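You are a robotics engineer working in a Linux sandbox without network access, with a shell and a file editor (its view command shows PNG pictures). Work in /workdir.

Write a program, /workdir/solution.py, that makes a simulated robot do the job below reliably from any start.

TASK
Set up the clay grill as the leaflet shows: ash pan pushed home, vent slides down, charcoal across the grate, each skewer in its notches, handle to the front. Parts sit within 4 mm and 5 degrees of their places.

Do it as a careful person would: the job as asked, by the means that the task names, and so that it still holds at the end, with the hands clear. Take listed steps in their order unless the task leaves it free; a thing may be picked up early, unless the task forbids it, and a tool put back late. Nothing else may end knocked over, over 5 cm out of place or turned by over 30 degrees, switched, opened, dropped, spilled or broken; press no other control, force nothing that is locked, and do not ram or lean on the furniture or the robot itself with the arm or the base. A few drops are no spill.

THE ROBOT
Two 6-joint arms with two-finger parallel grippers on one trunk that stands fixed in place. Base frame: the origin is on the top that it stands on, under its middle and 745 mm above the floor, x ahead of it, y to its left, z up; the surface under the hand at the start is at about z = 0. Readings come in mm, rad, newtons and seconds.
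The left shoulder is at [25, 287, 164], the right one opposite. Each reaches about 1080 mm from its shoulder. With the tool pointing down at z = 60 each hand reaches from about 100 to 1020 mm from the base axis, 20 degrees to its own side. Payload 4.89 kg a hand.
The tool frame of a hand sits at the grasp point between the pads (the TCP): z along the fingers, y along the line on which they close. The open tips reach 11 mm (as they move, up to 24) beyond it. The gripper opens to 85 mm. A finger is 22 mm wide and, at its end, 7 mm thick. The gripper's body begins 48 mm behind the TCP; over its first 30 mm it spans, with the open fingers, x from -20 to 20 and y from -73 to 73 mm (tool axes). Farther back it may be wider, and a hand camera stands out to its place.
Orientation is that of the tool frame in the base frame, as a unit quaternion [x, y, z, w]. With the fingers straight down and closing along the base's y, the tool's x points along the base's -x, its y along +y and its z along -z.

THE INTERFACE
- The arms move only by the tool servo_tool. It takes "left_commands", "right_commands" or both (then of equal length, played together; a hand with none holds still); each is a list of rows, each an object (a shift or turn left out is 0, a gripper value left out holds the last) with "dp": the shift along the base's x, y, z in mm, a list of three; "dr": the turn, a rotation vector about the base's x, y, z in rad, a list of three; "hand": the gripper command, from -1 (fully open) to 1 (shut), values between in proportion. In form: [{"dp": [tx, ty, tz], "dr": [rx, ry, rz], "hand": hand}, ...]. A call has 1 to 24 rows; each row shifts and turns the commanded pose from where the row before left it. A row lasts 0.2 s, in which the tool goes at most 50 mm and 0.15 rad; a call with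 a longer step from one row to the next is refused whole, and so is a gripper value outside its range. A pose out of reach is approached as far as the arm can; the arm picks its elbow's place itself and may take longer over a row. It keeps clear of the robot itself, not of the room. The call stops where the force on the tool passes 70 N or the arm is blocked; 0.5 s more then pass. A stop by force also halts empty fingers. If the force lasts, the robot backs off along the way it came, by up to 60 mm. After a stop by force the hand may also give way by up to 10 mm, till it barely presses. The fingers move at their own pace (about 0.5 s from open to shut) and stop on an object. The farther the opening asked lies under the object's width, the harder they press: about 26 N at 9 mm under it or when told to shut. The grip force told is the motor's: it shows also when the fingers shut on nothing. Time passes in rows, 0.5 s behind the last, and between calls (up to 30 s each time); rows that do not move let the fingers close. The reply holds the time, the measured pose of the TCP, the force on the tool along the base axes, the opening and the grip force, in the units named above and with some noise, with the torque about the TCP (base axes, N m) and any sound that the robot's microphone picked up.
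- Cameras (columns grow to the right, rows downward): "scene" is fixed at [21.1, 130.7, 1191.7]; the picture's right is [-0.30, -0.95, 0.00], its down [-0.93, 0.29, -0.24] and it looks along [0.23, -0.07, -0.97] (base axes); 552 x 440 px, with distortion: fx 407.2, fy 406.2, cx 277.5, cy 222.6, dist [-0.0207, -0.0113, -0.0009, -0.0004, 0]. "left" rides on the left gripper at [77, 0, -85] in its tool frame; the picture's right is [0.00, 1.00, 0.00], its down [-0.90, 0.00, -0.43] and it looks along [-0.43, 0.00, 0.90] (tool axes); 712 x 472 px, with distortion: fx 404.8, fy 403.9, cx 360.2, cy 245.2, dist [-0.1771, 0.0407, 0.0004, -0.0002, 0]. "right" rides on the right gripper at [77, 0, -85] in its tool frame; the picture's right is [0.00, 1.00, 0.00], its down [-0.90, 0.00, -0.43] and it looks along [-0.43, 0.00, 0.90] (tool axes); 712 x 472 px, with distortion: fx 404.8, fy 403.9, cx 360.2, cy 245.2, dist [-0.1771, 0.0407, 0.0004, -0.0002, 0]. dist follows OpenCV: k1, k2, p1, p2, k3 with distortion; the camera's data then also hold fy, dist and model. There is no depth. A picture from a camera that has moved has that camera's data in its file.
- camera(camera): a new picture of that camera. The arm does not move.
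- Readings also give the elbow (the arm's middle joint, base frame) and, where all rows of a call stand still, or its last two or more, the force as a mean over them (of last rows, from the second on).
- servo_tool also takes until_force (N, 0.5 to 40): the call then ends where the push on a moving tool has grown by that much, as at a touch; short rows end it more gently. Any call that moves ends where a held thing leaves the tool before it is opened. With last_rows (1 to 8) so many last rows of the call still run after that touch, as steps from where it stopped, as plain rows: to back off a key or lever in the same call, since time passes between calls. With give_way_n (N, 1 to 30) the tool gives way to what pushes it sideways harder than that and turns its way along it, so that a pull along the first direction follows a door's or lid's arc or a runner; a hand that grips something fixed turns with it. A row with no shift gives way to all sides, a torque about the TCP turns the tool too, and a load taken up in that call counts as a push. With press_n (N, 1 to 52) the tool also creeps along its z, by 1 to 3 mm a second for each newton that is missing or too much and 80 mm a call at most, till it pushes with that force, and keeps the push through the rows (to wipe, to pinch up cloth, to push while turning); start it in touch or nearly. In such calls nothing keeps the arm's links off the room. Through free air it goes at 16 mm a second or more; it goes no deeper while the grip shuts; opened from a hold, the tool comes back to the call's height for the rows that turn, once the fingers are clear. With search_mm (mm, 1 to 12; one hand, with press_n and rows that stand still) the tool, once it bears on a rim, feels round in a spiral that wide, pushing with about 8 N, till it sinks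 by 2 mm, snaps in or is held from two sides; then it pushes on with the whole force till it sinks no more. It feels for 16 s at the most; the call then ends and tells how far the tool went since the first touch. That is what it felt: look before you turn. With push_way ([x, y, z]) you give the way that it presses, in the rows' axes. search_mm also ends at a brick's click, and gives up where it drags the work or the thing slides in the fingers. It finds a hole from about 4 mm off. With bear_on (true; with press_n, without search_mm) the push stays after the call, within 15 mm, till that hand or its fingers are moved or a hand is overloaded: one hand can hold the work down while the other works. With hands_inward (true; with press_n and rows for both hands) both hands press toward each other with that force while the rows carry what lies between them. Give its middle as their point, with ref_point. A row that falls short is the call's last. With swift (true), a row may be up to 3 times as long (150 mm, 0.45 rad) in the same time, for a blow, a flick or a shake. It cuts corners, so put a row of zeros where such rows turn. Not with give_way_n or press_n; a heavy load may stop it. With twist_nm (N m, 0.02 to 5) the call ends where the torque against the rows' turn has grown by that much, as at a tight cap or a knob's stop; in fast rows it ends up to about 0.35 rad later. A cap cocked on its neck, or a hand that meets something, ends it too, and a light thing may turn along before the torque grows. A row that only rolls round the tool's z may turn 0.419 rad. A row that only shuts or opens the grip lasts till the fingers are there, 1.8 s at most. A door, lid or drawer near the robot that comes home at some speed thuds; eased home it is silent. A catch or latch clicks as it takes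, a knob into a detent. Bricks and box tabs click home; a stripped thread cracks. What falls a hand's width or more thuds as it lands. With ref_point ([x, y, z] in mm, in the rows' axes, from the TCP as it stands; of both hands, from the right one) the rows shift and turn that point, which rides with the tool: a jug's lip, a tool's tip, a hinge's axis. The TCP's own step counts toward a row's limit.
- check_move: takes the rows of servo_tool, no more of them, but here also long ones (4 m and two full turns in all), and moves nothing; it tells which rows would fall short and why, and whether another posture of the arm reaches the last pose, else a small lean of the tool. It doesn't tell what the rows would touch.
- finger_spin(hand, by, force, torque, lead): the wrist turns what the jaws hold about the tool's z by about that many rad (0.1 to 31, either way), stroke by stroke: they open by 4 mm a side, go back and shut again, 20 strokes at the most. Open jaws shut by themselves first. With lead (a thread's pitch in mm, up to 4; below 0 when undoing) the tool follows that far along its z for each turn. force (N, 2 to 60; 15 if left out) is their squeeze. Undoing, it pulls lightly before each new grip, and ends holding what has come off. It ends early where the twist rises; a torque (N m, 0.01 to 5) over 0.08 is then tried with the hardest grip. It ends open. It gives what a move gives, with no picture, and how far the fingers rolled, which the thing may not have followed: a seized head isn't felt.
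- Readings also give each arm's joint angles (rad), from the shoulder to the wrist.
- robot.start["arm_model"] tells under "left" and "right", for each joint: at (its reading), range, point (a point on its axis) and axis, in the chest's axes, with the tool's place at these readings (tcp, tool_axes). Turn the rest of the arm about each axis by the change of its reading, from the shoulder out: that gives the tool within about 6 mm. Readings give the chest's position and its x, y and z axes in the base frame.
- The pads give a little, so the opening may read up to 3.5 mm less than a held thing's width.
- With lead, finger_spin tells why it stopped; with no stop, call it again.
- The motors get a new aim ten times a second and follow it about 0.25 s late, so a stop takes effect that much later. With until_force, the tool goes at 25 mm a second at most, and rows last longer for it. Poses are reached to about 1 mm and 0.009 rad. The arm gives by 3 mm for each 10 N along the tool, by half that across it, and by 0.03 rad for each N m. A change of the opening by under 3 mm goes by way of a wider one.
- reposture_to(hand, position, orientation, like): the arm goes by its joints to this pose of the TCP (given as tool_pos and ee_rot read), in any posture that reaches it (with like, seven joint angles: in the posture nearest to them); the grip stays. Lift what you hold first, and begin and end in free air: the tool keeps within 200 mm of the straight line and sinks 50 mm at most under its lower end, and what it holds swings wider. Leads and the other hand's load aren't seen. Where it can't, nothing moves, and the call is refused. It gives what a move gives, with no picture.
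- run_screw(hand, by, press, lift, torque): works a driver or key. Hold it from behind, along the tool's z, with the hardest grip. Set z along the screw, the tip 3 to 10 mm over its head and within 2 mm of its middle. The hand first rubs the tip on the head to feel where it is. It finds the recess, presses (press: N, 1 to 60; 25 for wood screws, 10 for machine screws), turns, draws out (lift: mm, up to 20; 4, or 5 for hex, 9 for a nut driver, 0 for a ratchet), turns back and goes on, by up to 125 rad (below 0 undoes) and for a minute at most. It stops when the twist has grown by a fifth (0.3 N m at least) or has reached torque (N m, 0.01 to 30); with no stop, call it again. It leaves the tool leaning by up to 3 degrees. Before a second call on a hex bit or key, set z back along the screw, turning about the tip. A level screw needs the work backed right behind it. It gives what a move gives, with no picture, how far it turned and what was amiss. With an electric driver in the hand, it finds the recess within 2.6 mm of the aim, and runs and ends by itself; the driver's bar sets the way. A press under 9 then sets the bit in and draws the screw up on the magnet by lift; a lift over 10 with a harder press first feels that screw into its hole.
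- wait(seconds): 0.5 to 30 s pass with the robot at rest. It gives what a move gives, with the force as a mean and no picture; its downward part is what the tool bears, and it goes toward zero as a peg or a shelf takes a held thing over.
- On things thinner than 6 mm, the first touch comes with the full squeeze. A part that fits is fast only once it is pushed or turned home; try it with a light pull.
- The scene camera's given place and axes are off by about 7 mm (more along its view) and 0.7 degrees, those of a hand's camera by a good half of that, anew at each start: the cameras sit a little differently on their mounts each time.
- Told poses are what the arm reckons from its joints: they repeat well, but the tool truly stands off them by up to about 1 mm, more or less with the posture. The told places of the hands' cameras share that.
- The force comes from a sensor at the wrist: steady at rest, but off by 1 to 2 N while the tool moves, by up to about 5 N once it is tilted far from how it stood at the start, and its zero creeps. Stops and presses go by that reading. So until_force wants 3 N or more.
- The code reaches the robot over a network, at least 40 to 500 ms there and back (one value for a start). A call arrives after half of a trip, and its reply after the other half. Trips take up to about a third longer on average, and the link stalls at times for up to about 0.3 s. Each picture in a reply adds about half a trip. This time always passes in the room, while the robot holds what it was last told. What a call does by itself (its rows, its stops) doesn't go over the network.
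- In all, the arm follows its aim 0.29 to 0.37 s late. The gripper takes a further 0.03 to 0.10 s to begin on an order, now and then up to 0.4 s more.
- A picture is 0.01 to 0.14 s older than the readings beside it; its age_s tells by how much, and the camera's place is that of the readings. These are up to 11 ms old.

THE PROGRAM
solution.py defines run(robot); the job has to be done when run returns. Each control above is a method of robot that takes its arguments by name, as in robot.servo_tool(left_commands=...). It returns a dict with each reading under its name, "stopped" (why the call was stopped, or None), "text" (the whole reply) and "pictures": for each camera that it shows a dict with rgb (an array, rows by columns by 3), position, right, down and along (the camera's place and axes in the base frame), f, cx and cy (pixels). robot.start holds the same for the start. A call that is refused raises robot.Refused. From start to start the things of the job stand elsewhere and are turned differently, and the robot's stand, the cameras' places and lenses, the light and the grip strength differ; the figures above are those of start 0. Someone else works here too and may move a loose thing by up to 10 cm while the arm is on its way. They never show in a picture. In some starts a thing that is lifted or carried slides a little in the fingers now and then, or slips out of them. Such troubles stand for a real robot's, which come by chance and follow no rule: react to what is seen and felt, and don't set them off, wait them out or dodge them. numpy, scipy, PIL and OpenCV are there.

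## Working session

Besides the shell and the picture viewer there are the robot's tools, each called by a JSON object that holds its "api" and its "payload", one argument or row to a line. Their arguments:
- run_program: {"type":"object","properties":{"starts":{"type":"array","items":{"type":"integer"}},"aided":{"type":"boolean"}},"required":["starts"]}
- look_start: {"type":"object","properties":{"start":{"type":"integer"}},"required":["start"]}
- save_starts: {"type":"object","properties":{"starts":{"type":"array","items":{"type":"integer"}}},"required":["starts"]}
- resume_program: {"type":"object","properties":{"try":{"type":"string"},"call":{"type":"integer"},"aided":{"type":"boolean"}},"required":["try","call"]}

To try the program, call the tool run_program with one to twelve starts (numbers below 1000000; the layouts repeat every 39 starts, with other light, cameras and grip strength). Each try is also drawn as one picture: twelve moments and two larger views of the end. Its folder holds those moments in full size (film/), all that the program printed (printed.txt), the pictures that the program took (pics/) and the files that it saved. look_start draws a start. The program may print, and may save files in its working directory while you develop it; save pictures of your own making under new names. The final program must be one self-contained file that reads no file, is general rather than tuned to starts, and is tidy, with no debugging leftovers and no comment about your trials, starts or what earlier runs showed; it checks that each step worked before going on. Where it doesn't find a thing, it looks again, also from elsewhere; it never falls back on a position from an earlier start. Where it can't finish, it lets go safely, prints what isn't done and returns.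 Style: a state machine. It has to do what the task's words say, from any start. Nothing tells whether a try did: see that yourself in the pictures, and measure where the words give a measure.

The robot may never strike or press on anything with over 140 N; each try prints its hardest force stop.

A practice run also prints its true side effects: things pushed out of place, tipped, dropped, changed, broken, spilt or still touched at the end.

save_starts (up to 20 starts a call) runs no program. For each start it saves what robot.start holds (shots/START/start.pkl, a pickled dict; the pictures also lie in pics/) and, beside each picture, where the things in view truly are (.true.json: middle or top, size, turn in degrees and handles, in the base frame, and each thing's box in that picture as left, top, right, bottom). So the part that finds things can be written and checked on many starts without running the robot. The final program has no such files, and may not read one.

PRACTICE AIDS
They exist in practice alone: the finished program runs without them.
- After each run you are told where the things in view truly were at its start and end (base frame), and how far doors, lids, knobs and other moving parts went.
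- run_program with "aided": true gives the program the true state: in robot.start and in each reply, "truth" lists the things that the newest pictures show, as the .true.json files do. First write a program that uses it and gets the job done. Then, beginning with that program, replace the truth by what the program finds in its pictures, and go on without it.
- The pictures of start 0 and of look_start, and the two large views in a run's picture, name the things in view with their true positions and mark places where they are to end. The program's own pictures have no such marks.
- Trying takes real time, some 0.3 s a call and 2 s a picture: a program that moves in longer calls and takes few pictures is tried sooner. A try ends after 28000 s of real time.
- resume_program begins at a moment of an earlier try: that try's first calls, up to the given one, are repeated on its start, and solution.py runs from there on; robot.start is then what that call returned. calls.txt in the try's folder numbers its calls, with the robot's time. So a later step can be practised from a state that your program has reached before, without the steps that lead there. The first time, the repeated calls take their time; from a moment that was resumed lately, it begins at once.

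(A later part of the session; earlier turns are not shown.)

```bash
cd /workdir; cat dev/src/60_workshop.py dev/src/62_plan.py
```

```text
# ------------------------------------------------------------------------------- the workshop

TABLE, MAST = box(1500, 1500, (-60, -3)), box(46, 46, (0, 175)) + box(18, 18, (0, 1200))
PARKS = [np.array([swing, -0.4, 1.6, 1.2, math.pi / 2, 0]) for swing in (-0.6, -1.1, -0.1, 0.3)]


class Workshop:
    """The table with what is known to stand on it, and the two hands, of which one works at a time."""

    def __init__(self, robot):
        self.robot = robot
        self.hands = [Hand(robot, name) for name in ("left", "right")]
        self.things, self.seated = [], {}
        self.grill, self.leaflet = None, None
        self.extent = np.zeros((0, 2))
        self.unknown = box((330, 1500), 1500, (0, 280)) + box((200, 330), 1500, (0, 70))

    def other(self, hand):
        return self.hands[hand is self.hands[0]]

    def all(self, *shapes):
        return [thing for thing in self.things if thing.shape in shapes]

    def loose(self, *shapes):
        """The things of some shapes, or of all, that are neither the grill nor seated in it."""
        return [thing for thing in (self.all(*shapes) if shapes else self.things)
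                if thing is not self.grill and thing not in self.seated.values()]

    def unseat(self, thing):
        self.seated = {name: other for name, other in self.seated.items() if other is not thing}

    def remove(self, thing):
        self.unseat(thing)
        self.things.remove(thing)

    def solid(self, *without):
        """The things that stand in the room, as far as they can hide others."""
        return union(thing.solid() for thing in self.things if thing.shape is not DISH and thing not in without)

    def bed(self, *without):
        """All on which a part may come to lie."""
        return self.solid(self.leaflet, *without) + union(dish.solid() for dish in self.all(DISH))

    def room(self, *without):
        """All that a hand must not meet."""
        return TABLE + MAST + self.unknown + self.solid(*without) + union(dish.solid() for dish in self.all(DISH))

    def fence(self):
        """Bars the table to the left and right of the known things, and the room's corner behind it."""
        points = np.vstack([self.extent] + [thing.balls()[:, :2] for thing in self.things])
        self.extent = np.array([points.min(0), points.max(0)])
        right, left = self.extent[:, 1] + (-130, 100)
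        back = self.leaflet.balls()[:, 0].max() - 30
        self.unknown = (box((330, 1500), (left, 1500), (0, 280)) + box((200, 330), (left, 1500), (0, 70))
                        + box((330, 1500), (-1500, right), (0, 100)) + box((200, 330), (-1500, right), (0, 70))
                        + box((back, 1500), (-1500, self.grill.pose[1, 3] - 420), (0, 1500)))

    def base(self, goal):
        """The frame in which a goal is given: the table's, the grill's, or that of the part which bears it."""
        if not goal.name:
            return np.eye(4)
        pose, yaw = self.seated.get(goal.on, self.grill).pose, yaw_of(self.grill.pose)
        return standing(*pose[:2, 3], yaw + wrapped(2 * (yaw_of(pose) - yaw)) / 2)

    def in_slot(self, thing):
        return thing.shape in (PAN, SLIDE) and self.grill.solid().gap(thing.balls()) < -2

    def follow_grill(self, views, spread, cover=Solid(), far=0):
        """Fits the grill anew by its rim or the frame on it, and with it all that is seated in it.

        It is sought as far as given from its old place. Returns the support of the fit.
        """
        crown = self.seated.get("rim frame", self.grill)
        copy = Placed(crown.shape, crown.pose)
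        ticks = range(-far, far + 1, 35)
        starts = [shift(x, y) @ crown.pose for x in ticks for y in ticks if far]
        fit = refit(views, copy, self.solid(crown) + cover, spread_of(spread, spread / 2), spread_of(10, 7), starts)
        if fit.share > 0.7:
            change = copy.pose @ inverse(crown.pose)
            for thing in (self.grill, *self.seated.values()):
                thing.pose = change @ thing.pose
        return fit

    def ground(self, pose):
        """The height of what lies under a place: the dish's floor or the table."""
        point = np.array([[*pose[:2, 3], 2.0]])
        return 5.0 * any(dish.solid().distance(point)[0] < 0 for dish in self.all(DISH))

    def space(self, hand, other_joints=None):
        other = self.other(hand)
        other_balls = other.balls(other.joints if other_joints is None else other_joints)
        load = hand.load.balls() if hand.load else None
        return Space(hand.arm, self.room(), other_balls, [min(hand.gap, FULL_GAP)], load)

    def travel(self, hand, pose):
        """Takes a hand to a pose past the other arm as it stands. Returns whether there was a way."""
        space = self.space(hand)
        legs = space.route(hand.aim, pose) if space.clearance(pose) >= 1 else None
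        for leg in legs or ():
            hand.move(leg)
        return legs is not None

    def parks(self, hand, poses=()):
        """The joint angles at which a hand can wait while the other is at some poses, the best first."""
        for joints in PARKS:
            if Space(self.other(hand).arm, Solid(), hand.balls(joints), [FULL_GAP]).least(poses, 2) >= 2:
                yield joints

    def park(self, hand, joints):
        return hand.is_at(joints) or self.travel(hand, hand.arm.tool(joints))

    def retire(self, hand):
        return any(self.park(hand, joints) for joints in PARKS[:2])

    def reach(self, hand, pose, then=()):
        """Takes a hand to a pose, with the other arm clear of it and of the poses to follow.

        Returns whether there was a way.
        """
        other = self.other(hand)
        for joints in sorted(self.parks(other, [pose, *then]), key=other.is_at, reverse=True):
            if self.space(hand, joints).clearance(pose) < 1:
                continue
            parked = self.park(other, joints) or self.retire(hand) and self.park(other, joints)
            if parked and self.travel(hand, pose):
                return True
        return False

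    def look(self, hand):
        picture = self.robot.camera(camera=hand.name)["pictures"][hand.name]
        arms = union(each.arm.solid(each.joints) for each in self.hands) + MAST
        return View(picture, hand.pose[:3, 3], hand.mount, hand.gap, arms)

    def look_from(self, hand, poses):
        """A view from the first of some tool poses that a hand can reach, as a list of one or none."""
        for pose in poses:
            if self.space(hand, PARKS[1]).clearance(pose) > MARGIN and self.reach(hand, pose):
                return [self.look(hand)]
        return []

    def look_down(self, hand, x, y, height):
        """A view of the table from above a spot or, near the arm's column, from a little farther out."""
        spot = np.array([x, y, 0.0])
        out = unit(spot - hand.arm.base * (1, 1, 0))
        return self.look_from(hand, [station(spot + height * Z + far * out, spot, heading)
                                     for heading in (0, 0.8, -0.8) for far in (0, 50, 100, 150)])

    def look_at(self, hand, target, offset):
        """A view of a target from an offset, with the hand turned as little as may be."""
        now = math.atan2(-hand.aim[1, 0], -hand.aim[0, 0])
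        headings = sorted(np.arange(8) * math.pi / 4, key=lambda way: abs(wrapped(way - now)))
        return self.look_from(hand, [station(target + scale * np.asarray(offset), target, heading)
                                     for scale in (1, 1.3) for heading in headings])

    def look_near(self, target, offsets):
        """Such views by whichever hand can take them, the one that is nearer first."""
        views = []
        for offset in offsets:
            first, second = sorted(self.hands, key=lambda hand: math.dist(hand.pose[:3, 3], target))
            views += self.look_at(first, target, offset) or self.look_at(second, target, offset)
        return views


# ------------------------------------------------------------------------------ grips and goals

Grip = namedtuple("Grip", "tool width opening cost")
Goal = namedtuple("Goal", "name shape place entries seen_from push short on", defaults=(None, 5.0, 3.5, None))
Plan = namedtuple("Plan", "cost thing hand grip goal poses")
STANDOFF, LIFT = 70.0, 22.0
SIDESTEPS = [(0, 0)] + [far * turn(Z, way * math.pi / 4)[:2, 0] for far in (12, 28) for way in range(8)]


def grips_at(shape, tip, yaw, pitches, width, best=0, cost=0.0, roll=0, spare=(22, 10)):
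    """Grips whose lowest finger corner is at a point; the pitch turns them about the closing line.

    With yaw 0 they close along y, the camera on the side of -x, and a pitch above 0 leans the
    hand toward +x. A grip costs more the less the camera sees of the part in it.
    """
    grips = []
    for pitch, extra in itertools.product(pitches, spare):
        lean, opening = pitch * DEG, min(width + extra, FULL_GAP)
        corner = 4 + 7 * (math.cos(lean) + abs(math.sin(lean)))
        tool = (shift(*tip) @ turn(Z, yaw * DEG) @ turn(X, roll * DEG) @ shift(z=corner) @ turn(Y, lean)
                @ DOWN @ shift(z=11 - tip_reach(width)))
        if shape.solid.gap(moved_balls(tool, hand_balls(opening))) > 1.5:
            price = cost + abs(pitch - best) / 10 + 2 * (extra != spare[0])
            grips += [Grip(spin @ tool, width, opening, price) for spin in shape.turns]
    return grips


def slide_grips():
    """Grips on the tab, by which the slide can go in, and on the plate, by which it can be set elsewhere."""
    grips = []
    for z, cost in ((8, 0), (19, 2)):
        grips += grips_at(SLIDE, (7, 0, z), 0, (-15, -8, 0, 10, 20, 25, 30, 35), 10, 25, cost, spare=(18, 10))
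        grips += grips_at(SLIDE, (7, 0, z), 180, (-30, -20, -10, 0, 8, 15), 10, -15, cost + 3, spare=(18, 10))
    for y, yaw in itertools.product((-18, 18), (-90, 90)):
        grips += grips_at(SLIDE, (-13.5, y, 22), yaw, (-20, 0, 20), 3, cost=6, spare=(14,))
    return grips


def skewer_grips(shape):
    """Grips across two pieces of the food, which is soft; the thin stick can only be taken with the full squeeze."""
    depths = (4 - shape.height, 0), (-5, 1)
    return [grip for y, yaw, (z, cost) in itertools.product((-13, 13), (-90, 90), depths)
            for grip in grips_at(shape, (0, y, z), yaw, (-45, -30, -15, 0, 15, 30, 45), 2 * shape.height,
                                 cost=cost + 2 * (y * yaw < 0), spare=(16, 9))]


GRIPS = {
    PAN: grips_at(PAN, (0, -62, 3), -90, (-10, 0, 10, 18, 22, 26, 30, 35, 40), 7.6, best=30)
    + grips_at(PAN, (0, -62, 3), 90, (-30, -22, -15, -8, 0, 10), 7.6, best=-20, cost=3),
    SLIDE: slide_grips(),
    GRATE: grips_at(GRATE, (0, 0, 8), 90, (-50, -40, -30, -20, -10, 0, 10, 20, 30, 40, 50), 70, spare=(15,)),
    LOG: grips_at(LOG, (0, 0, -7.5), 90, (-20, -10, 0, 10, 20, 30), 41)
    + grips_at(LOG, (0, 0, -13), 90, (-45, -30, -15, 0, 15, 30, 45), 41)
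    + [grip for roll in (-30, 30)
       for grip in grips_at(LOG, (0, 0, -1), 90, (-20, 0, 20), 35.6, cost=3, roll=roll, spare=(10,))],
    FRAME: [grip for side in (-1, 1)
            for grip in grips_at(FRAME, (-24 * side, -60.5, 3.5), 90 - 90 * side, (0,), 22)],
    BAR: [grip for x, cost in ((-22, 0), (22, 1), (-44, 3), (44, 4))
          for grip in grips_at(BAR, (x, 0, 2.5), 0, (-20, 0, 12, 24, 34), 12, 5, cost, spare=(18, 10))],
    **{shape: skewer_grips(shape) for shape in SKEWERS},
}


# The shut fingers beside the leaflet's left or right edge, half way up.
PUSH_GAP = 10.0
PUSHES = {side: grips_at(LEAFLET, (side * (223.5 + PUSH_GAP), -1, 125), 90, (-15, 0, -30), 0, spare=(0,))
          for side in (-1, 1)}


def from_above(height):
    return [[shift(z=height), shift()]]


def slide_goal(name, side):
    entries = [[shift(8 * side, 0, 54), shift(z=46), shift()]]
    return Goal(name, SLIDE, standing(140.5 * side, 0, (1 - side) * math.pi / 2, 30), entries, (120 * side, 0, 200))


def pan_entry(side):
    """The slot is hardly wider than the pan: one corner goes in first and rests on its wall, then the other."""
    corner = (72, -8, 5), (72, 7, 5), (77, 7, 5), (77, 8, 0)
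    return [*(standing(side * x, depth - 67.5, side * yaw * DEG, 5) @ shift(-75 * side, -47.3)
              for x, depth, yaw in corner), shift(0, -95, 5), shift(0, -25, 2), shift(z=1.5)]


# The leaflet's steps in order. Places are in the grill's frame: x to the right from its front, y back.
GOALS = [
    Goal("ash pan", PAN, shift(0, -24.7, 26), [pan_entry(-1), pan_entry(1)], (0, -120, 200), push=6),
    slide_goal("right vent slide", 1),
    slide_goal("left vent slide", -1),
    Goal("grate", GRATE, shift(z=58), from_above(74), (60, 25, 220)),
    *(Goal(name + " log", LOG, shift(x, 0, 81.8), from_above(70), (-x or 70, 0, 200), short=8)
      for name, x in (("left", -66), ("right", 66), ("middle", 0))),
    Goal("rim frame", FRAME, shift(z=103), from_above(30), (70, 90, 220), short=10.3),
    *(Goal(name + " bar", BAR, shift(0, y, 119), from_above(28), (0, -2 * y, 200), short=5.5, on="rim frame")
      for name, y in (("back", 55), ("front", -55))),
    *(Goal(shape.name, shape, shift(x, 0, 130), from_above(30), (-1.6 * x or 100, 0, 190), push=3.5, short=5)
      for shape, x in zip(SKEWERS, (-66, 0, 66))),
]

# Where nothing loose may stand while a part goes in, in the grill's frame.
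LANES = {PAN: box(92, (-250, -68), (22, 130)), SLIDE: doubled(box((125, 178), 40, (24, 130)))}


def entry_poses(goal, base):
    """The part's poses from the first point of its entry to its place."""
    return [base @ step @ goal.place for step in goal.entries[0]]


def fits(gap, grip):
    """Whether the fingers' gap is that of a grip on its thing."""
    return max(grip.width - 3.5, 1) < gap < grip.width + 2


def release_gap(grip):
    return min(grip.width + 5, FULL_GAP)


def backed(tool, distance=STANDOFF):
    return tool @ shift(z=-distance)


def lift_off(arm, solid, thing, grip):
    """The tool poses on which a thing comes clear: straight up or, under an overhang, aside first; or None."""
    tool, skin = thing.pose @ grip.tool, moved_balls(thing.pose, thing.shape.skin)
    space = Space(arm, solid, None, [grip.width], moved_balls(inverse(tool), skin))
    best, most = None, -2.5
    for x, y in SIDESTEPS:
        rise = next((z for z in np.arange(LIFT, 120, 10) if solid.gap(moved_balls(shift(x, y, z), skin)) > 8), LIFT)
        way = [step @ tool for step in (shift(z=4), shift(x, y, 4), shift(x, y, rise))]
        room = space.least(stepwise(way, 4), most)
        if room > most + 0.5:
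            best, most = way, room
        if most > 2:
            break
    return best


def pick_room(arm, solid, thing, grip):
    """The free room of a grip on a thing, and the tool poses that belong to it."""
    tool = thing.pose @ grip.tool
    poses = [tool, backed(tool, 15), backed(tool, 40), shift(z=LIFT) @ tool, backed(tool)]
    room = Space(arm, solid, None, (grip.width, grip.opening)).least(poses[:4])
    if room > 0:
        room = min(room, Space(arm, solid + thing.solid(), None, (FULL_GAP,)).clearance(poses[4]))
    return room, poses


def place_room(arm, solid, loose, grip, goal, base):
    """The free room for a grip on the way into a goal; the part itself only minds loose things."""
    parts = entry_poses(goal, base)
    parts[-1] = shift(z=goal.short - 1 if goal.name and goal.short > 5 else 0) @ parts[-1]
    way = stepwise(parts, 35)[::-1]
    poses = [part @ grip.tool for part in way] + [backed(parts[-1] @ grip.tool)]
    room = Space(arm, solid, None, (grip.width, release_gap(grip))).least(poses, -3.0)
    return min(room, *(loose.gap(moved_balls(part, goal.shape.balls)) for part in way)), poses


def crowding(room):
    """The cost of having little room."""
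    return 12 / (1 + room)


class Planner:
    """Chooses the part, the hand and the grip for a goal, or a move that makes it possible."""

    def __init__(self, shop):
        self.shop = shop
        self.failures = Counter()

    def shun(self, plan):
        """Makes a grip that has failed dearer."""
        self.failures[plan.hand, id(plan.grip)] += 1

    def grips(self, shape):
        """Each hand with each grip on a shape, and what that costs in itself."""
        return [(grip.cost + 3 * self.failures[hand, id(grip)], hand, grip)
                for hand, grip in itertools.product(self.shop.hands, GRIPS[shape])]

    def bother(self, hand, poses):
        """The cost of keeping the other arm clear while a hand goes through some poses; None where it can't be."""
        joints = next(self.shop.parks(self.shop.other(hand), [poses[0], *poses[-2:]]), None)
        return None if joints is None else 4 * (joints[0] > PARKS[0][0])

    def takes(self, thing, grips, *without):
        """Those of some grips by which a thing can be taken where it stands, with their poses."""
        solid = self.shop.room(thing, *without)
        for cost, hand, grip in grips:
            room, poses = pick_room(hand.arm, solid, thing, grip)
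            if room > 1.5 and (bother := self.bother(hand, poses)) is not None:
                blind = solid.crossed(moved(poses[2], CAMERA_MOUNT[:3, 3]), poses[0][None, :3, 3])[0]
                yield cost + crowding(room) + bother + 3 * blind, hand, grip, poses

    def puts(self, thing, hand, grip, goal, *without):
        """The ways in which a grip can bring a thing to a goal: cost, turned goal and poses."""
        shop = self.shop
        solid, base = shop.room(thing, *without), shop.base(goal)
        loose = MAST + union(other.solid() for other in shop.loose() if other not in (thing, *without))
        for spin, entry in itertools.product(thing.shape.turns, goal.entries):
            turned = goal._replace(place=goal.place @ spin, entries=[entry])
            room, poses = place_room(hand.arm, solid, loose, grip, turned, base)
            if room > 0.5 and (bother := self.bother(hand, poses)) is not None:
                yield crowding(room) + bother, turned, poses

    def plans(self, thing, takes, goal):
        for cost, hand, grip, first in takes:
            for more, turned, second in self.puts(thing, hand, grip, goal):
                swing = np.abs(hand.arm.solve(first[0]) - hand.arm.solve(second[0])).max()
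                yield Plan(cost + more + swing / 4, thing, hand, grip, turned, first)

    def cheapest(self, plans):
        """The cheapest plan for which there is a way to carry the thing."""
        for plan in sorted(plans, key=lambda plan: plan.cost)[:12]:
            arm, solid = plan.hand.arm, self.shop.room(plan.thing)
            load = moved_balls(inverse(plan.grip.tool), plan.thing.shape.balls)
            hover = entry_poses(plan.goal, self.shop.base(plan.goal))[0] @ plan.grip.tool
            if self.shop.in_slot(plan.thing):
                return plan
            lift = lift_off(arm, solid, plan.thing, plan.grip)
            if lift and Space(arm, solid, None, [plan.grip.width], load).route(lift[-1], hover):
                return plan
        return None

    def direct(self, things, goal):
        return self.cheapest(plan for thing in things
                             for plan in self.plans(thing, self.takes(thing, self.grips(thing.shape)), goal))

    def spots(self, thing, near):
        """Goals on free places of the table, the nearest first."""
        shop, shape = self.shop, thing.shape
        lanes = union(lane for part, lane in LANES.items() if part is not shape and shop.loose(part))
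        taken = (shop.solid(thing) + union(dish.solid() for dish in shop.all(DISH)) + MAST + shop.unknown
                 + lanes.at(shop.grill.pose))
        (x0, y0), (x1, y1) = (200, shop.extent[0, 1]), shop.extent[1] - (60, 0)
        points = itertools.product(np.arange(x0, x1, 40), np.arange(y0, y1, 40))
        for x, y in sorted(points, key=lambda point: math.dist(point, near[:2])):
            for yaw in np.arange(0, 360 // len(shape.turns), 30) * DEG:
                pose = standing(x, y, yaw, shape.height)
                balls = moved_balls(pose, shape.balls)
                inside = ((balls[:, :2] > (x0, y0)) & (balls[:, :2] < (x1, y1))).all()
                if inside and taken.gap(balls) > 20:
                    yield Goal(None, shape, pose, from_above(25), short=10)

    def detour(self, thing, takes, goal=None):
        """A plan that sets a thing down where it is out of the way, or from where it can go to a goal."""
        takes = sorted(takes, key=lambda take: take[0])
        seating = sorted((cost + more, hand.name, id(grip), hand, grip)
                         for cost, hand, grip in (self.grips(thing.shape) if goal else ())
                         for more, *_ in self.puts(thing, hand, grip, goal))
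        seating = [(cost, hand, grip) for cost, _, _, hand, grip in seating]
        if not takes or goal and not seating:
            return None
        found = []
        for spot in self.spots(thing, thing.pose[:3, 3]):
            later = next(self.takes(Placed(thing.shape, spot.place), seating or self.grips(thing.shape), thing), None)
            plan = later and next(self.plans(thing, takes, spot), None)
            if plan:
                found.append(plan._replace(cost=plan.cost + later[0]))
            if len(found) == 25:
                break
        return self.cheapest(found)

    def blockers(self, thing, goal):
        """The loose things without which a thing could be taken and brought to its goal."""
        shop, grips = self.shop, self.grips(thing.shape)
        others = [other for other in shop.loose() if other is not thing and other.shape in GRIPS]
        places = thing.pose[:3, 3], entry_poses(goal, shop.grill.pose)[0][:3, 3]
        others.sort(key=lambda other: min(math.dist(other.pose[:3, 3], place) for place in places))

        def works(without):
            return any(self.takes(thing, grips, *without)) and any(
                any(self.puts(thing, hand, grip, goal, *without)) for _, hand, grip in grips)

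        if not works(others):
            return []
        for other in others[::-1]:
            if works([each for each in others if each is not other]):
                others.remove(other)
        return others

    def push_needed(self):
        """The side from which the leaflet has to be pushed to leave the ash pan's lane, and how far."""
        grill, leaflet = self.shop.grill, self.shop.leaflet
        side = math.copysign(1, moved(inverse(leaflet.pose), grill.pose[:3, 3])[0])
        lane = LANES[PAN].at(inverse(leaflet.pose) @ grill.pose)
        return side, next((far for far in range(0, 60, 3)
                           if lane.gap(moved_balls(shift(-side * far), LEAFLET.balls)) > 0), 60)

    def next_move(self, goal):
        """The plan that brings a goal nearer: straight in, by way of a new grip, or after clearing the way."""
        things = self.shop.loose(goal.shape)
        places = [(self.shop.grill.pose @ each.place)[:2, 3] for each in GOALS if each.shape is goal.shape]
        things = [thing for thing in things
                  if any(math.dist(thing.pose[:2, 3], place) < 70 for place in places)] or things
        plan = self.direct(things, goal)
        for thing in things:
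            plan = plan or self.detour(thing, self.takes(thing, self.grips(thing.shape)), goal)
        for thing in things:
            for other in () if plan else self.blockers(thing, goal):
                plan = plan or self.detour(other, self.takes(other, self.grips(other.shape)))
        return plan

    def set_down(self, plan):
        """A plan that brings the thing in the hand to a free place on the table."""
        hand, thing = plan.hand, plan.thing
        grip = plan.grip._replace(tool=inverse(hand.load.pose))
        for spot in self.spots(thing, hand.pose[:3, 3]):
            for _, goal, poses in self.puts(thing, hand, grip, spot):
                if self.shop.space(hand, PARKS[1]).route(hand.aim, poses[-2]):
                    return plan._replace(goal=goal)
        return None
```

```bash
cd /workdir; cat dev/debug.py; cat dev/rlib.py; cat dev/drops.py; cat dev/cases.py; ls dev; grep -n "verify\|v23\|v24" runs/031_start11/log.txt | head -20
```

```text
# ---- development hooks
import pickle, time as _time
np.set_printoptions(precision=1, suppress=True, linewidth=170)
import builtins
def print(*a):
    with open('log.txt','a') as f: builtins.print(*a,file=f)
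    if str(a[0])[:4] in('Setb','Not ','The ','Ther','call','Move','DROP'): builtins.print(*[str(x)[:90] for x in a])
_N={'clay grill':GRILL,'ash pan':PAN,'fire grate':GRATE,'charcoal log':LOG,'rim frame':FRAME,'notched bar':BAR,'vent slide':SLIDE,'dumpling skewer':DUMPLING,'leek skewer':LEEK,'meatball skewer':MEATBALL,'square dish':DISH,'leaflet':LEAFLET}
_D=dict(job=None,state='',n=0,calls=0,t=0.0,truth=[])
def _true(shape,pose):
    c=moved(pose,np.array(shape.solid.edges()).reshape(-1,3));mid=(np.array(shape.solid.edges()).reshape(-1,3));mid=moved(pose,(mid.min(0)+mid.max(0))/2)
    T=[t for t in _D['truth'] if _N.get(t['name']) is shape]
    if not T: return ''
    t=min(T,key=lambda t:np.linalg.norm(mid-t['centre']))
    dy=(yaw_of(pose)/DEG-t['yaw']+180/len(shape.turns))%(360/len(shape.turns))-180/len(shape.turns)
    return f"vs truth {mid-t['centre']} yaw {dy:.1f} tilt {math.degrees(math.acos(min(1,pose[2,2]))):.1f}/{t['tilt']}"
def _where(r,h):
    j=_D['job']
    try:
        T=shift(*r[h+'_tool_pos']);T[:3,:3]=Rotation.from_quat(r[h+'_ee_rot']).as_matrix()
        d,r2=difference(j.plan.goal.place,inverse(j.shop.base(j.plan.goal))@T@j.plan.hand.load.pose);return f'{d} {r2/DEG}'
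    except Exception: return ''
_seen=[]
def _watch():
    j=_D['job'];first=not _seen
    for t in _D['truth']:
        if t['name'] in _N and not any(n==t['name'] and np.linalg.norm(np.subtract(c,t['centre']))<3.5 for n,c in _seen):
            _seen.append((t['name'],t['centre']))
            if sum(n==t['name'] for n,c in _seen)>{'charcoal log':3,'vent slide':2,'notched bar':2}.get(t['name'],1) and not(j.plan and j.plan.thing.shape is _N[t['name']] and _D['state'] in('align','verify')):
                print('   MOVED',_D['state'],t['name'],t['centre'],t['yaw'],'tilt',t['tilt'])
class _Robot:
    def __init__(s,r): s.r=r;s.start=r.start;s.Refused=r.Refused
    def __getattr__(s,k):
        f=getattr(s.r,k)
        def g(**a):
            r=f(**a);_D['calls']+=1;_D['t']=r.get('time',_D['t'])
            if k=='camera': _D['truth']=r.get('truth') or [];_D['pic']=r['pictures'][a['camera']];_watch()
            elif r.get('stopped') or 'sound' in r['text'].lower():
                h='left' if 'left_commands' in a else 'right'
                print('      stop:',(r.get('stopped') or '').replace('the force on the tool changed by as much as was asked; the commanded pose now lies on the row\'s line, as far along as the tool got','touch'),np.array(r[h+'_wrist_force']),'at',_where(r,h),[l for l in r['text'].split('\n') if 'sound' in l.lower()])
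            return r
        return g
_look=Workshop.look
def _look2(shop,hand):
    v=_look(shop,hand);_D['n']+=1;v.n=_D['n']
    pic=dict(_D['pic']);pic['rgb']=cv2.imencode('.png',pic['rgb'])[1]
    idx=lambda t:(t.shape.name,t.pose.copy(),t.held)
    pickle.dump(dict(pic=pic,hand=hand.name,tool=hand.pose,gap=hand.gap,mount=hand.mount.pose,arms=(v.arms.poses,v.arms.halves),truth=_D['truth'],state=_D['state'],
        joints={h.name:h.joints for h in shop.hands},seated={k:shop.things.index(t) for k,t in shop.seated.items()},lead=_D.get('lead'),things=[idx(t) for t in shop.things+[h.load for h in shop.hands if h.load]]),open(f'v{v.n:03}.pkl','wb'))
    return v
Workshop.look=_look2
_depth=[0]
def _logged(f):
    def g(views,thing,solid,spread,*a):
        before=thing.pose.copy();_depth[0]+=1;s=f(views,thing,solid,spread,*a);_depth[0]-=1
        if not _depth[0] and _D['state'] not in('find_parts','sweep') and not _D.get('quiet') and thing.shape is not PADS:
            d,r=difference(before,thing.pose);P=views[-1].tool@thing.pose if thing.held else thing.pose
            print(f"    fit v{[v.n for v in views]} {thing.shape.name}{' held' if thing.held else ''} s={s.share:.2f} last={np.array(support(views[-1:],thing,solid)).round(2).tolist()} d={d} r={r/DEG}",_true(thing.shape,P))
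        return s
    return g
locate=_logged(locate);refit=_logged(refit)
def _wrap(name):
    f=getattr(Job,name)
    def g(job):
        known=[id(t) for t in job.shop.things];_D['state']=name;t0=_time.process_time();r=f(job);p=job.plan
        if name=='choose' and r==job.approach:
            z=p.grip.tool[:3,2];print(f"[{_D['calls']} t={_D['t']:.0f}] PLAN {p.thing.shape.name} at {p.thing.pose[:3,3]} -> {p.goal.name or p.goal.place[:2,3]} {p.hand.name} lean {math.degrees(math.acos(-z[2])):.0f} x {p.grip.tool[:3,0]} open {p.grip.opening} cost {p.cost:.1f} cpu {_time.process_time()-t0:.1f}")
        if name=='grip': print('    gap',p.hand.gap,p.hand.squeeze)
        if name=='seat' and r==job.release:
            B=job.shop.base(p.goal);d,r2=difference(p.goal.place,inverse(B)@p.hand.pose@p.hand.load.pose);print('    seated off',d,r2/DEG,'squeeze',p.hand.squeeze,'tries',job.tries)
        if name=='seat' and r!=job.release: print('    not seated, try',job.tries)
        if name=='verify' and p.goal.name:
            d,r2=difference(p.goal.place,inverse(job.shop.grill.pose)@p.thing.pose);print('    VERIFY',p.goal.name,d,r2/DEG)
        if name in('inspect','sweep','make_room','review','sight_grill','second_look'): print(f"[{_D['calls']} t={_D['t']:.0f}] {name} up to v{_D['n']}",[f'{t.shape.name} {_true(t.shape,t.pose)}' for t in job.shop.things if id(t) not in known],[s.name for s in job.missing()])
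        if name in('find_parts','inspect'): print('   found',[(t.shape.name[:6],*t.pose[:2,3].round().astype(int).tolist(),round(yaw_of(t.pose)/DEG)) for t in job.shop.things if id(t) not in known],f'cpu {_time.process_time()-t0:.1f}')
        return r
    setattr(Job,name,g)
for _n in 'survey find_grill calibrate find_front find_parts inspect sweep make_room sight_grill free_hand choose approach grip carry align seat release verify recover let_go review second_look finish'.split():
    if hasattr(Job,_n): _wrap(_n)
def _quiet(name):
    f=getattr(Job,name)
    def g(*a):
        _D['quiet']=1
        try: return f(*a)
        finally: _D['quiet']=0
    setattr(Job,name,g)
_quiet('hunt');_quiet('search')
_lose=Job.lose
def _lose2(job,t): _D['lead']=(t.shape.name,t.pose.copy());_lose(job,t)
Job.lose=_lose2
def run(robot):
    _D['job']=Job(_Robot(robot));_D['job'].run();print('calls',_D['calls'],'pics',_D['n'],'time',_D['t'],'cpu',_time.process_time())
from vlib import *
SH={s.name:s for s in NAMES.values()}
def rview(run,n):
    f=glob.glob(f'/workdir/runs/{run}/v{n:03}.pkl')[0];d=pickle.load(open(f,'rb'))
    pic=dict(d['pic']);pic['rgb']=cv2.imdecode(pic['rgb'],1)
    v=View(pic,d['tool'][:3,3],Placed(None,d['mount']),d['gap'],Solid(*d['arms']));v.d=d;v.hand=d['hand'];v.n=n
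    v.things=[Placed(SH[a],b,c) for a,b,c in d['things']]
    v.truth=[Placed(NAMES[t['name']],true_pose(t)) for t in d['truth'] if t['name'] in NAMES]
    return v
def montage(ims,cols,out='/workdir/dev/a.png'):
    while len(ims)%cols: ims.append(np.zeros_like(ims[0]))
    cv2.imwrite(out,np.vstack([np.hstack(ims[i:i+cols]) for i in range(0,len(ims),cols)]))
if __name__=='__main__':
    run=sys.argv[1];mode=sys.argv[2];ns=list(map(int,sys.argv[3:]));ims=[]
    for n in ns:
        v=rview(run,n);im=overlay(v,[t for t in {'t':v.truth,'b':v.things,'n':[]}[mode] if t.shape is not LEAFLET],1.0 if len(ns)<7 else 0.7)
        cv2.putText(im,f"{n} {v.d['state']} {v.hand}",(5,20),0,0.6,(0,255,255),2);ims.append(im)
    montage(ims,1 if len(ns)==1 else 2 if len(ns)<7 else 3)
def survey_views(run,upto=14):
    V=[rview(run,n) for n in range(1,upto+1)];M={}
    for n in range(upto+1,60):
        d=pickle.load(open(f'/workdir/runs/{run}/v{n:03}.pkl','rb'));M.setdefault(d['hand'],Placed(None,d['mount']))
        if len(M)==2: break
    for v in V: v.mount=M.get(v.hand,v.mount)
    return V


# ---- practice drops
_rng=np.random.default_rng(int(abs(_time.time()))%100000)
_dropped=set()
DROP_CHANCE={PAN:0.3,GRATE:0.4,FRAME:0.4}
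_carry=Job.carry
def _carry2(job):
    p=job.plan
    if not p.goal.name or p.goal.name in _dropped: return _carry(job)
    _dropped.add(p.goal.name)
    if _rng.random()>DROP_CHANCE.get(p.goal.shape,0.5): return _carry(job)
    hand=p.hand;legs=[];move=hand.move
    hand.move=lambda path,**k:legs.append(path)
    try: _carry(job)
    finally: del hand.move
    path=stepwise([hand.aim]+[q for l in legs for q in l],40)
    k=max(2,int(round(_rng.random()**0.7*(len(path)-1))))
    if k>2: hand.move(path[1:k-1])
    rows=[dict(dp=a.tolist(),dr=b.tolist(),hand=float(np.clip(1-2*(p.grip.width+25)/85,-1,1))) for a,b in (difference(*q) for q in zip(path[k-2:k],path[k-1:k+1]))]
    hand.send(rows);hand.set_gap(0)
    P=hand.pose@hand.load.pose
    print('DROP',p.goal.name,f'{k}/{len(path)-1}',moved(inverse(job.shop.grill.pose),P[:3,3]).round())
    raise Setback('dropped')
Job.carry=_carry2
"""collects test cases: (kind, run, view numbers, shape name, true pose, held, others)"""
from rlib import *
import re
def near_truth(v,t,P):
    T=[x for x in v.truth if x.shape is t.shape]
    return T and min(np.linalg.norm(x.pose[:2,3]-P[:2,3]) for x in T)<2.5
C=[]
for run in sys.argv[1:]:
    log=open(f'../runs/{run}/log.txt').read()
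    for m in re.finditer(r'fit v\[([\d, ]+)\] ([a-z ]+?)( held)? s=([\d.]+) .*? d=\[(.*?)\] r=\[(.*?)\] vs truth \[(.*?)\] yaw (\S+) tilt ([\d.]+)/(\d+)',log):
        ns=list(map(int,m[1].split(',')));name=m[2];held=bool(m[3]);e=np.array(m[7].split(),float);d=np.array(m[5].split(),float);r=np.array(m[6].split(),float)
        if np.abs(e[:2 if name=='grill' else 3]).max()>2.2 or int(m[10])>2 or name=='leaflet' or float(m[4])<0.3: continue
        v=rview(run,ns[-1]);st=v.d['state']
        if st not in('align','verify','approach') or st=='approach' and len(ns)>1: continue
        T=[t for t in v.things if t.shape.name==name and t.held==held]
        if not T: continue
        if st=='verify': t=T[-1]
        elif held or name in('grill','rim frame'): t=T[0]
        else: t=min(T,key=lambda t:np.linalg.norm(moved(inverse(v.tool),t.pose[:3,3])[:2]))
        P=turn(r*DEG,1)@t.pose;P[:3,3]=t.pose[:3,3]+d
        kind='held' if held else 'crown' if name=='grill' or name=='rim frame' and 'rim frame' in v.d['seated'] else 'seated' if st=='verify' else 'loose'
        solid=union(x.solid() if not x.held else x.solid().at(v.tool) for x in v.things if x is not t and x.shape is not DISH)
        C.append(dict(kind=kind,run=run,ns=ns,name=name,pose=P,held=held,solid=(solid.poses,solid.halves)))
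for c in [c for c in C if c['kind']=='seated']:
    v=rview(c['run'],c['ns'][-1]);k=len(v.d['seated'])+1
    if k>=len(GOALS): continue
    g=GOALS[k];solid=union(x.solid() for x in v.things if x.shape is not DISH)
    C.append(dict(kind='absent',run=c['run'],ns=c['ns'],name=g.shape.name,pose=v.things[0].pose@g.place,held=False,solid=(solid.poses,solid.halves)))
pickle.dump(C,open('cases.pkl','wb'));print(Counter((c['kind']) for c in C))
a.png
b.png
base.py
build.sh
c1.py
c2.py
c3.py
cases.pkl
cases.py
d1.py
d2.py
d3.py
debug.py
dims.py
drops.py
e1.py
e2.py
e3.py
e4.py
e5.py
e6.py
e7.py
ed.py
exp_log.py
exp_stick.py
fitlib.py
g1.py
grid.py
h1.py
k1.py
k2.py
l1.py
l2.py
lay.py
leafs.py
m1.png
mont.py
n1.py
n2.py
n2_a.pkl
n2_b.pkl
n2_c.pkl
n2_d.pkl
n2_e.pkl
n2_old.pkl
n3.py
n4.py
n5.py
n6.py
o1.py
only.py
ortho.py
p1.py
p2.py
p2.txt
p3.py
p4.py
p4a.txt
p4b.txt
par5.pkl
pl.py
q1.py
q2.py
r1.py
r2.py
r3.py
rect.py
rlib.py
s1.py
s2.py
s3.py
s4.py
sim.py
sim0.txt
sim1.txt
sol.py
src
src_018
src_019
src_026
suspect.py
t1.py
t29.py
t38.py
t_self.py
top.py
v1.py
v2.py
v3.py
v4.py
v5.py
v6.py
v7.py
v8.py
v9.py
var_a.py
var_b.py
var_base.py
var_c.py
var_weak.py
vlib.py
```

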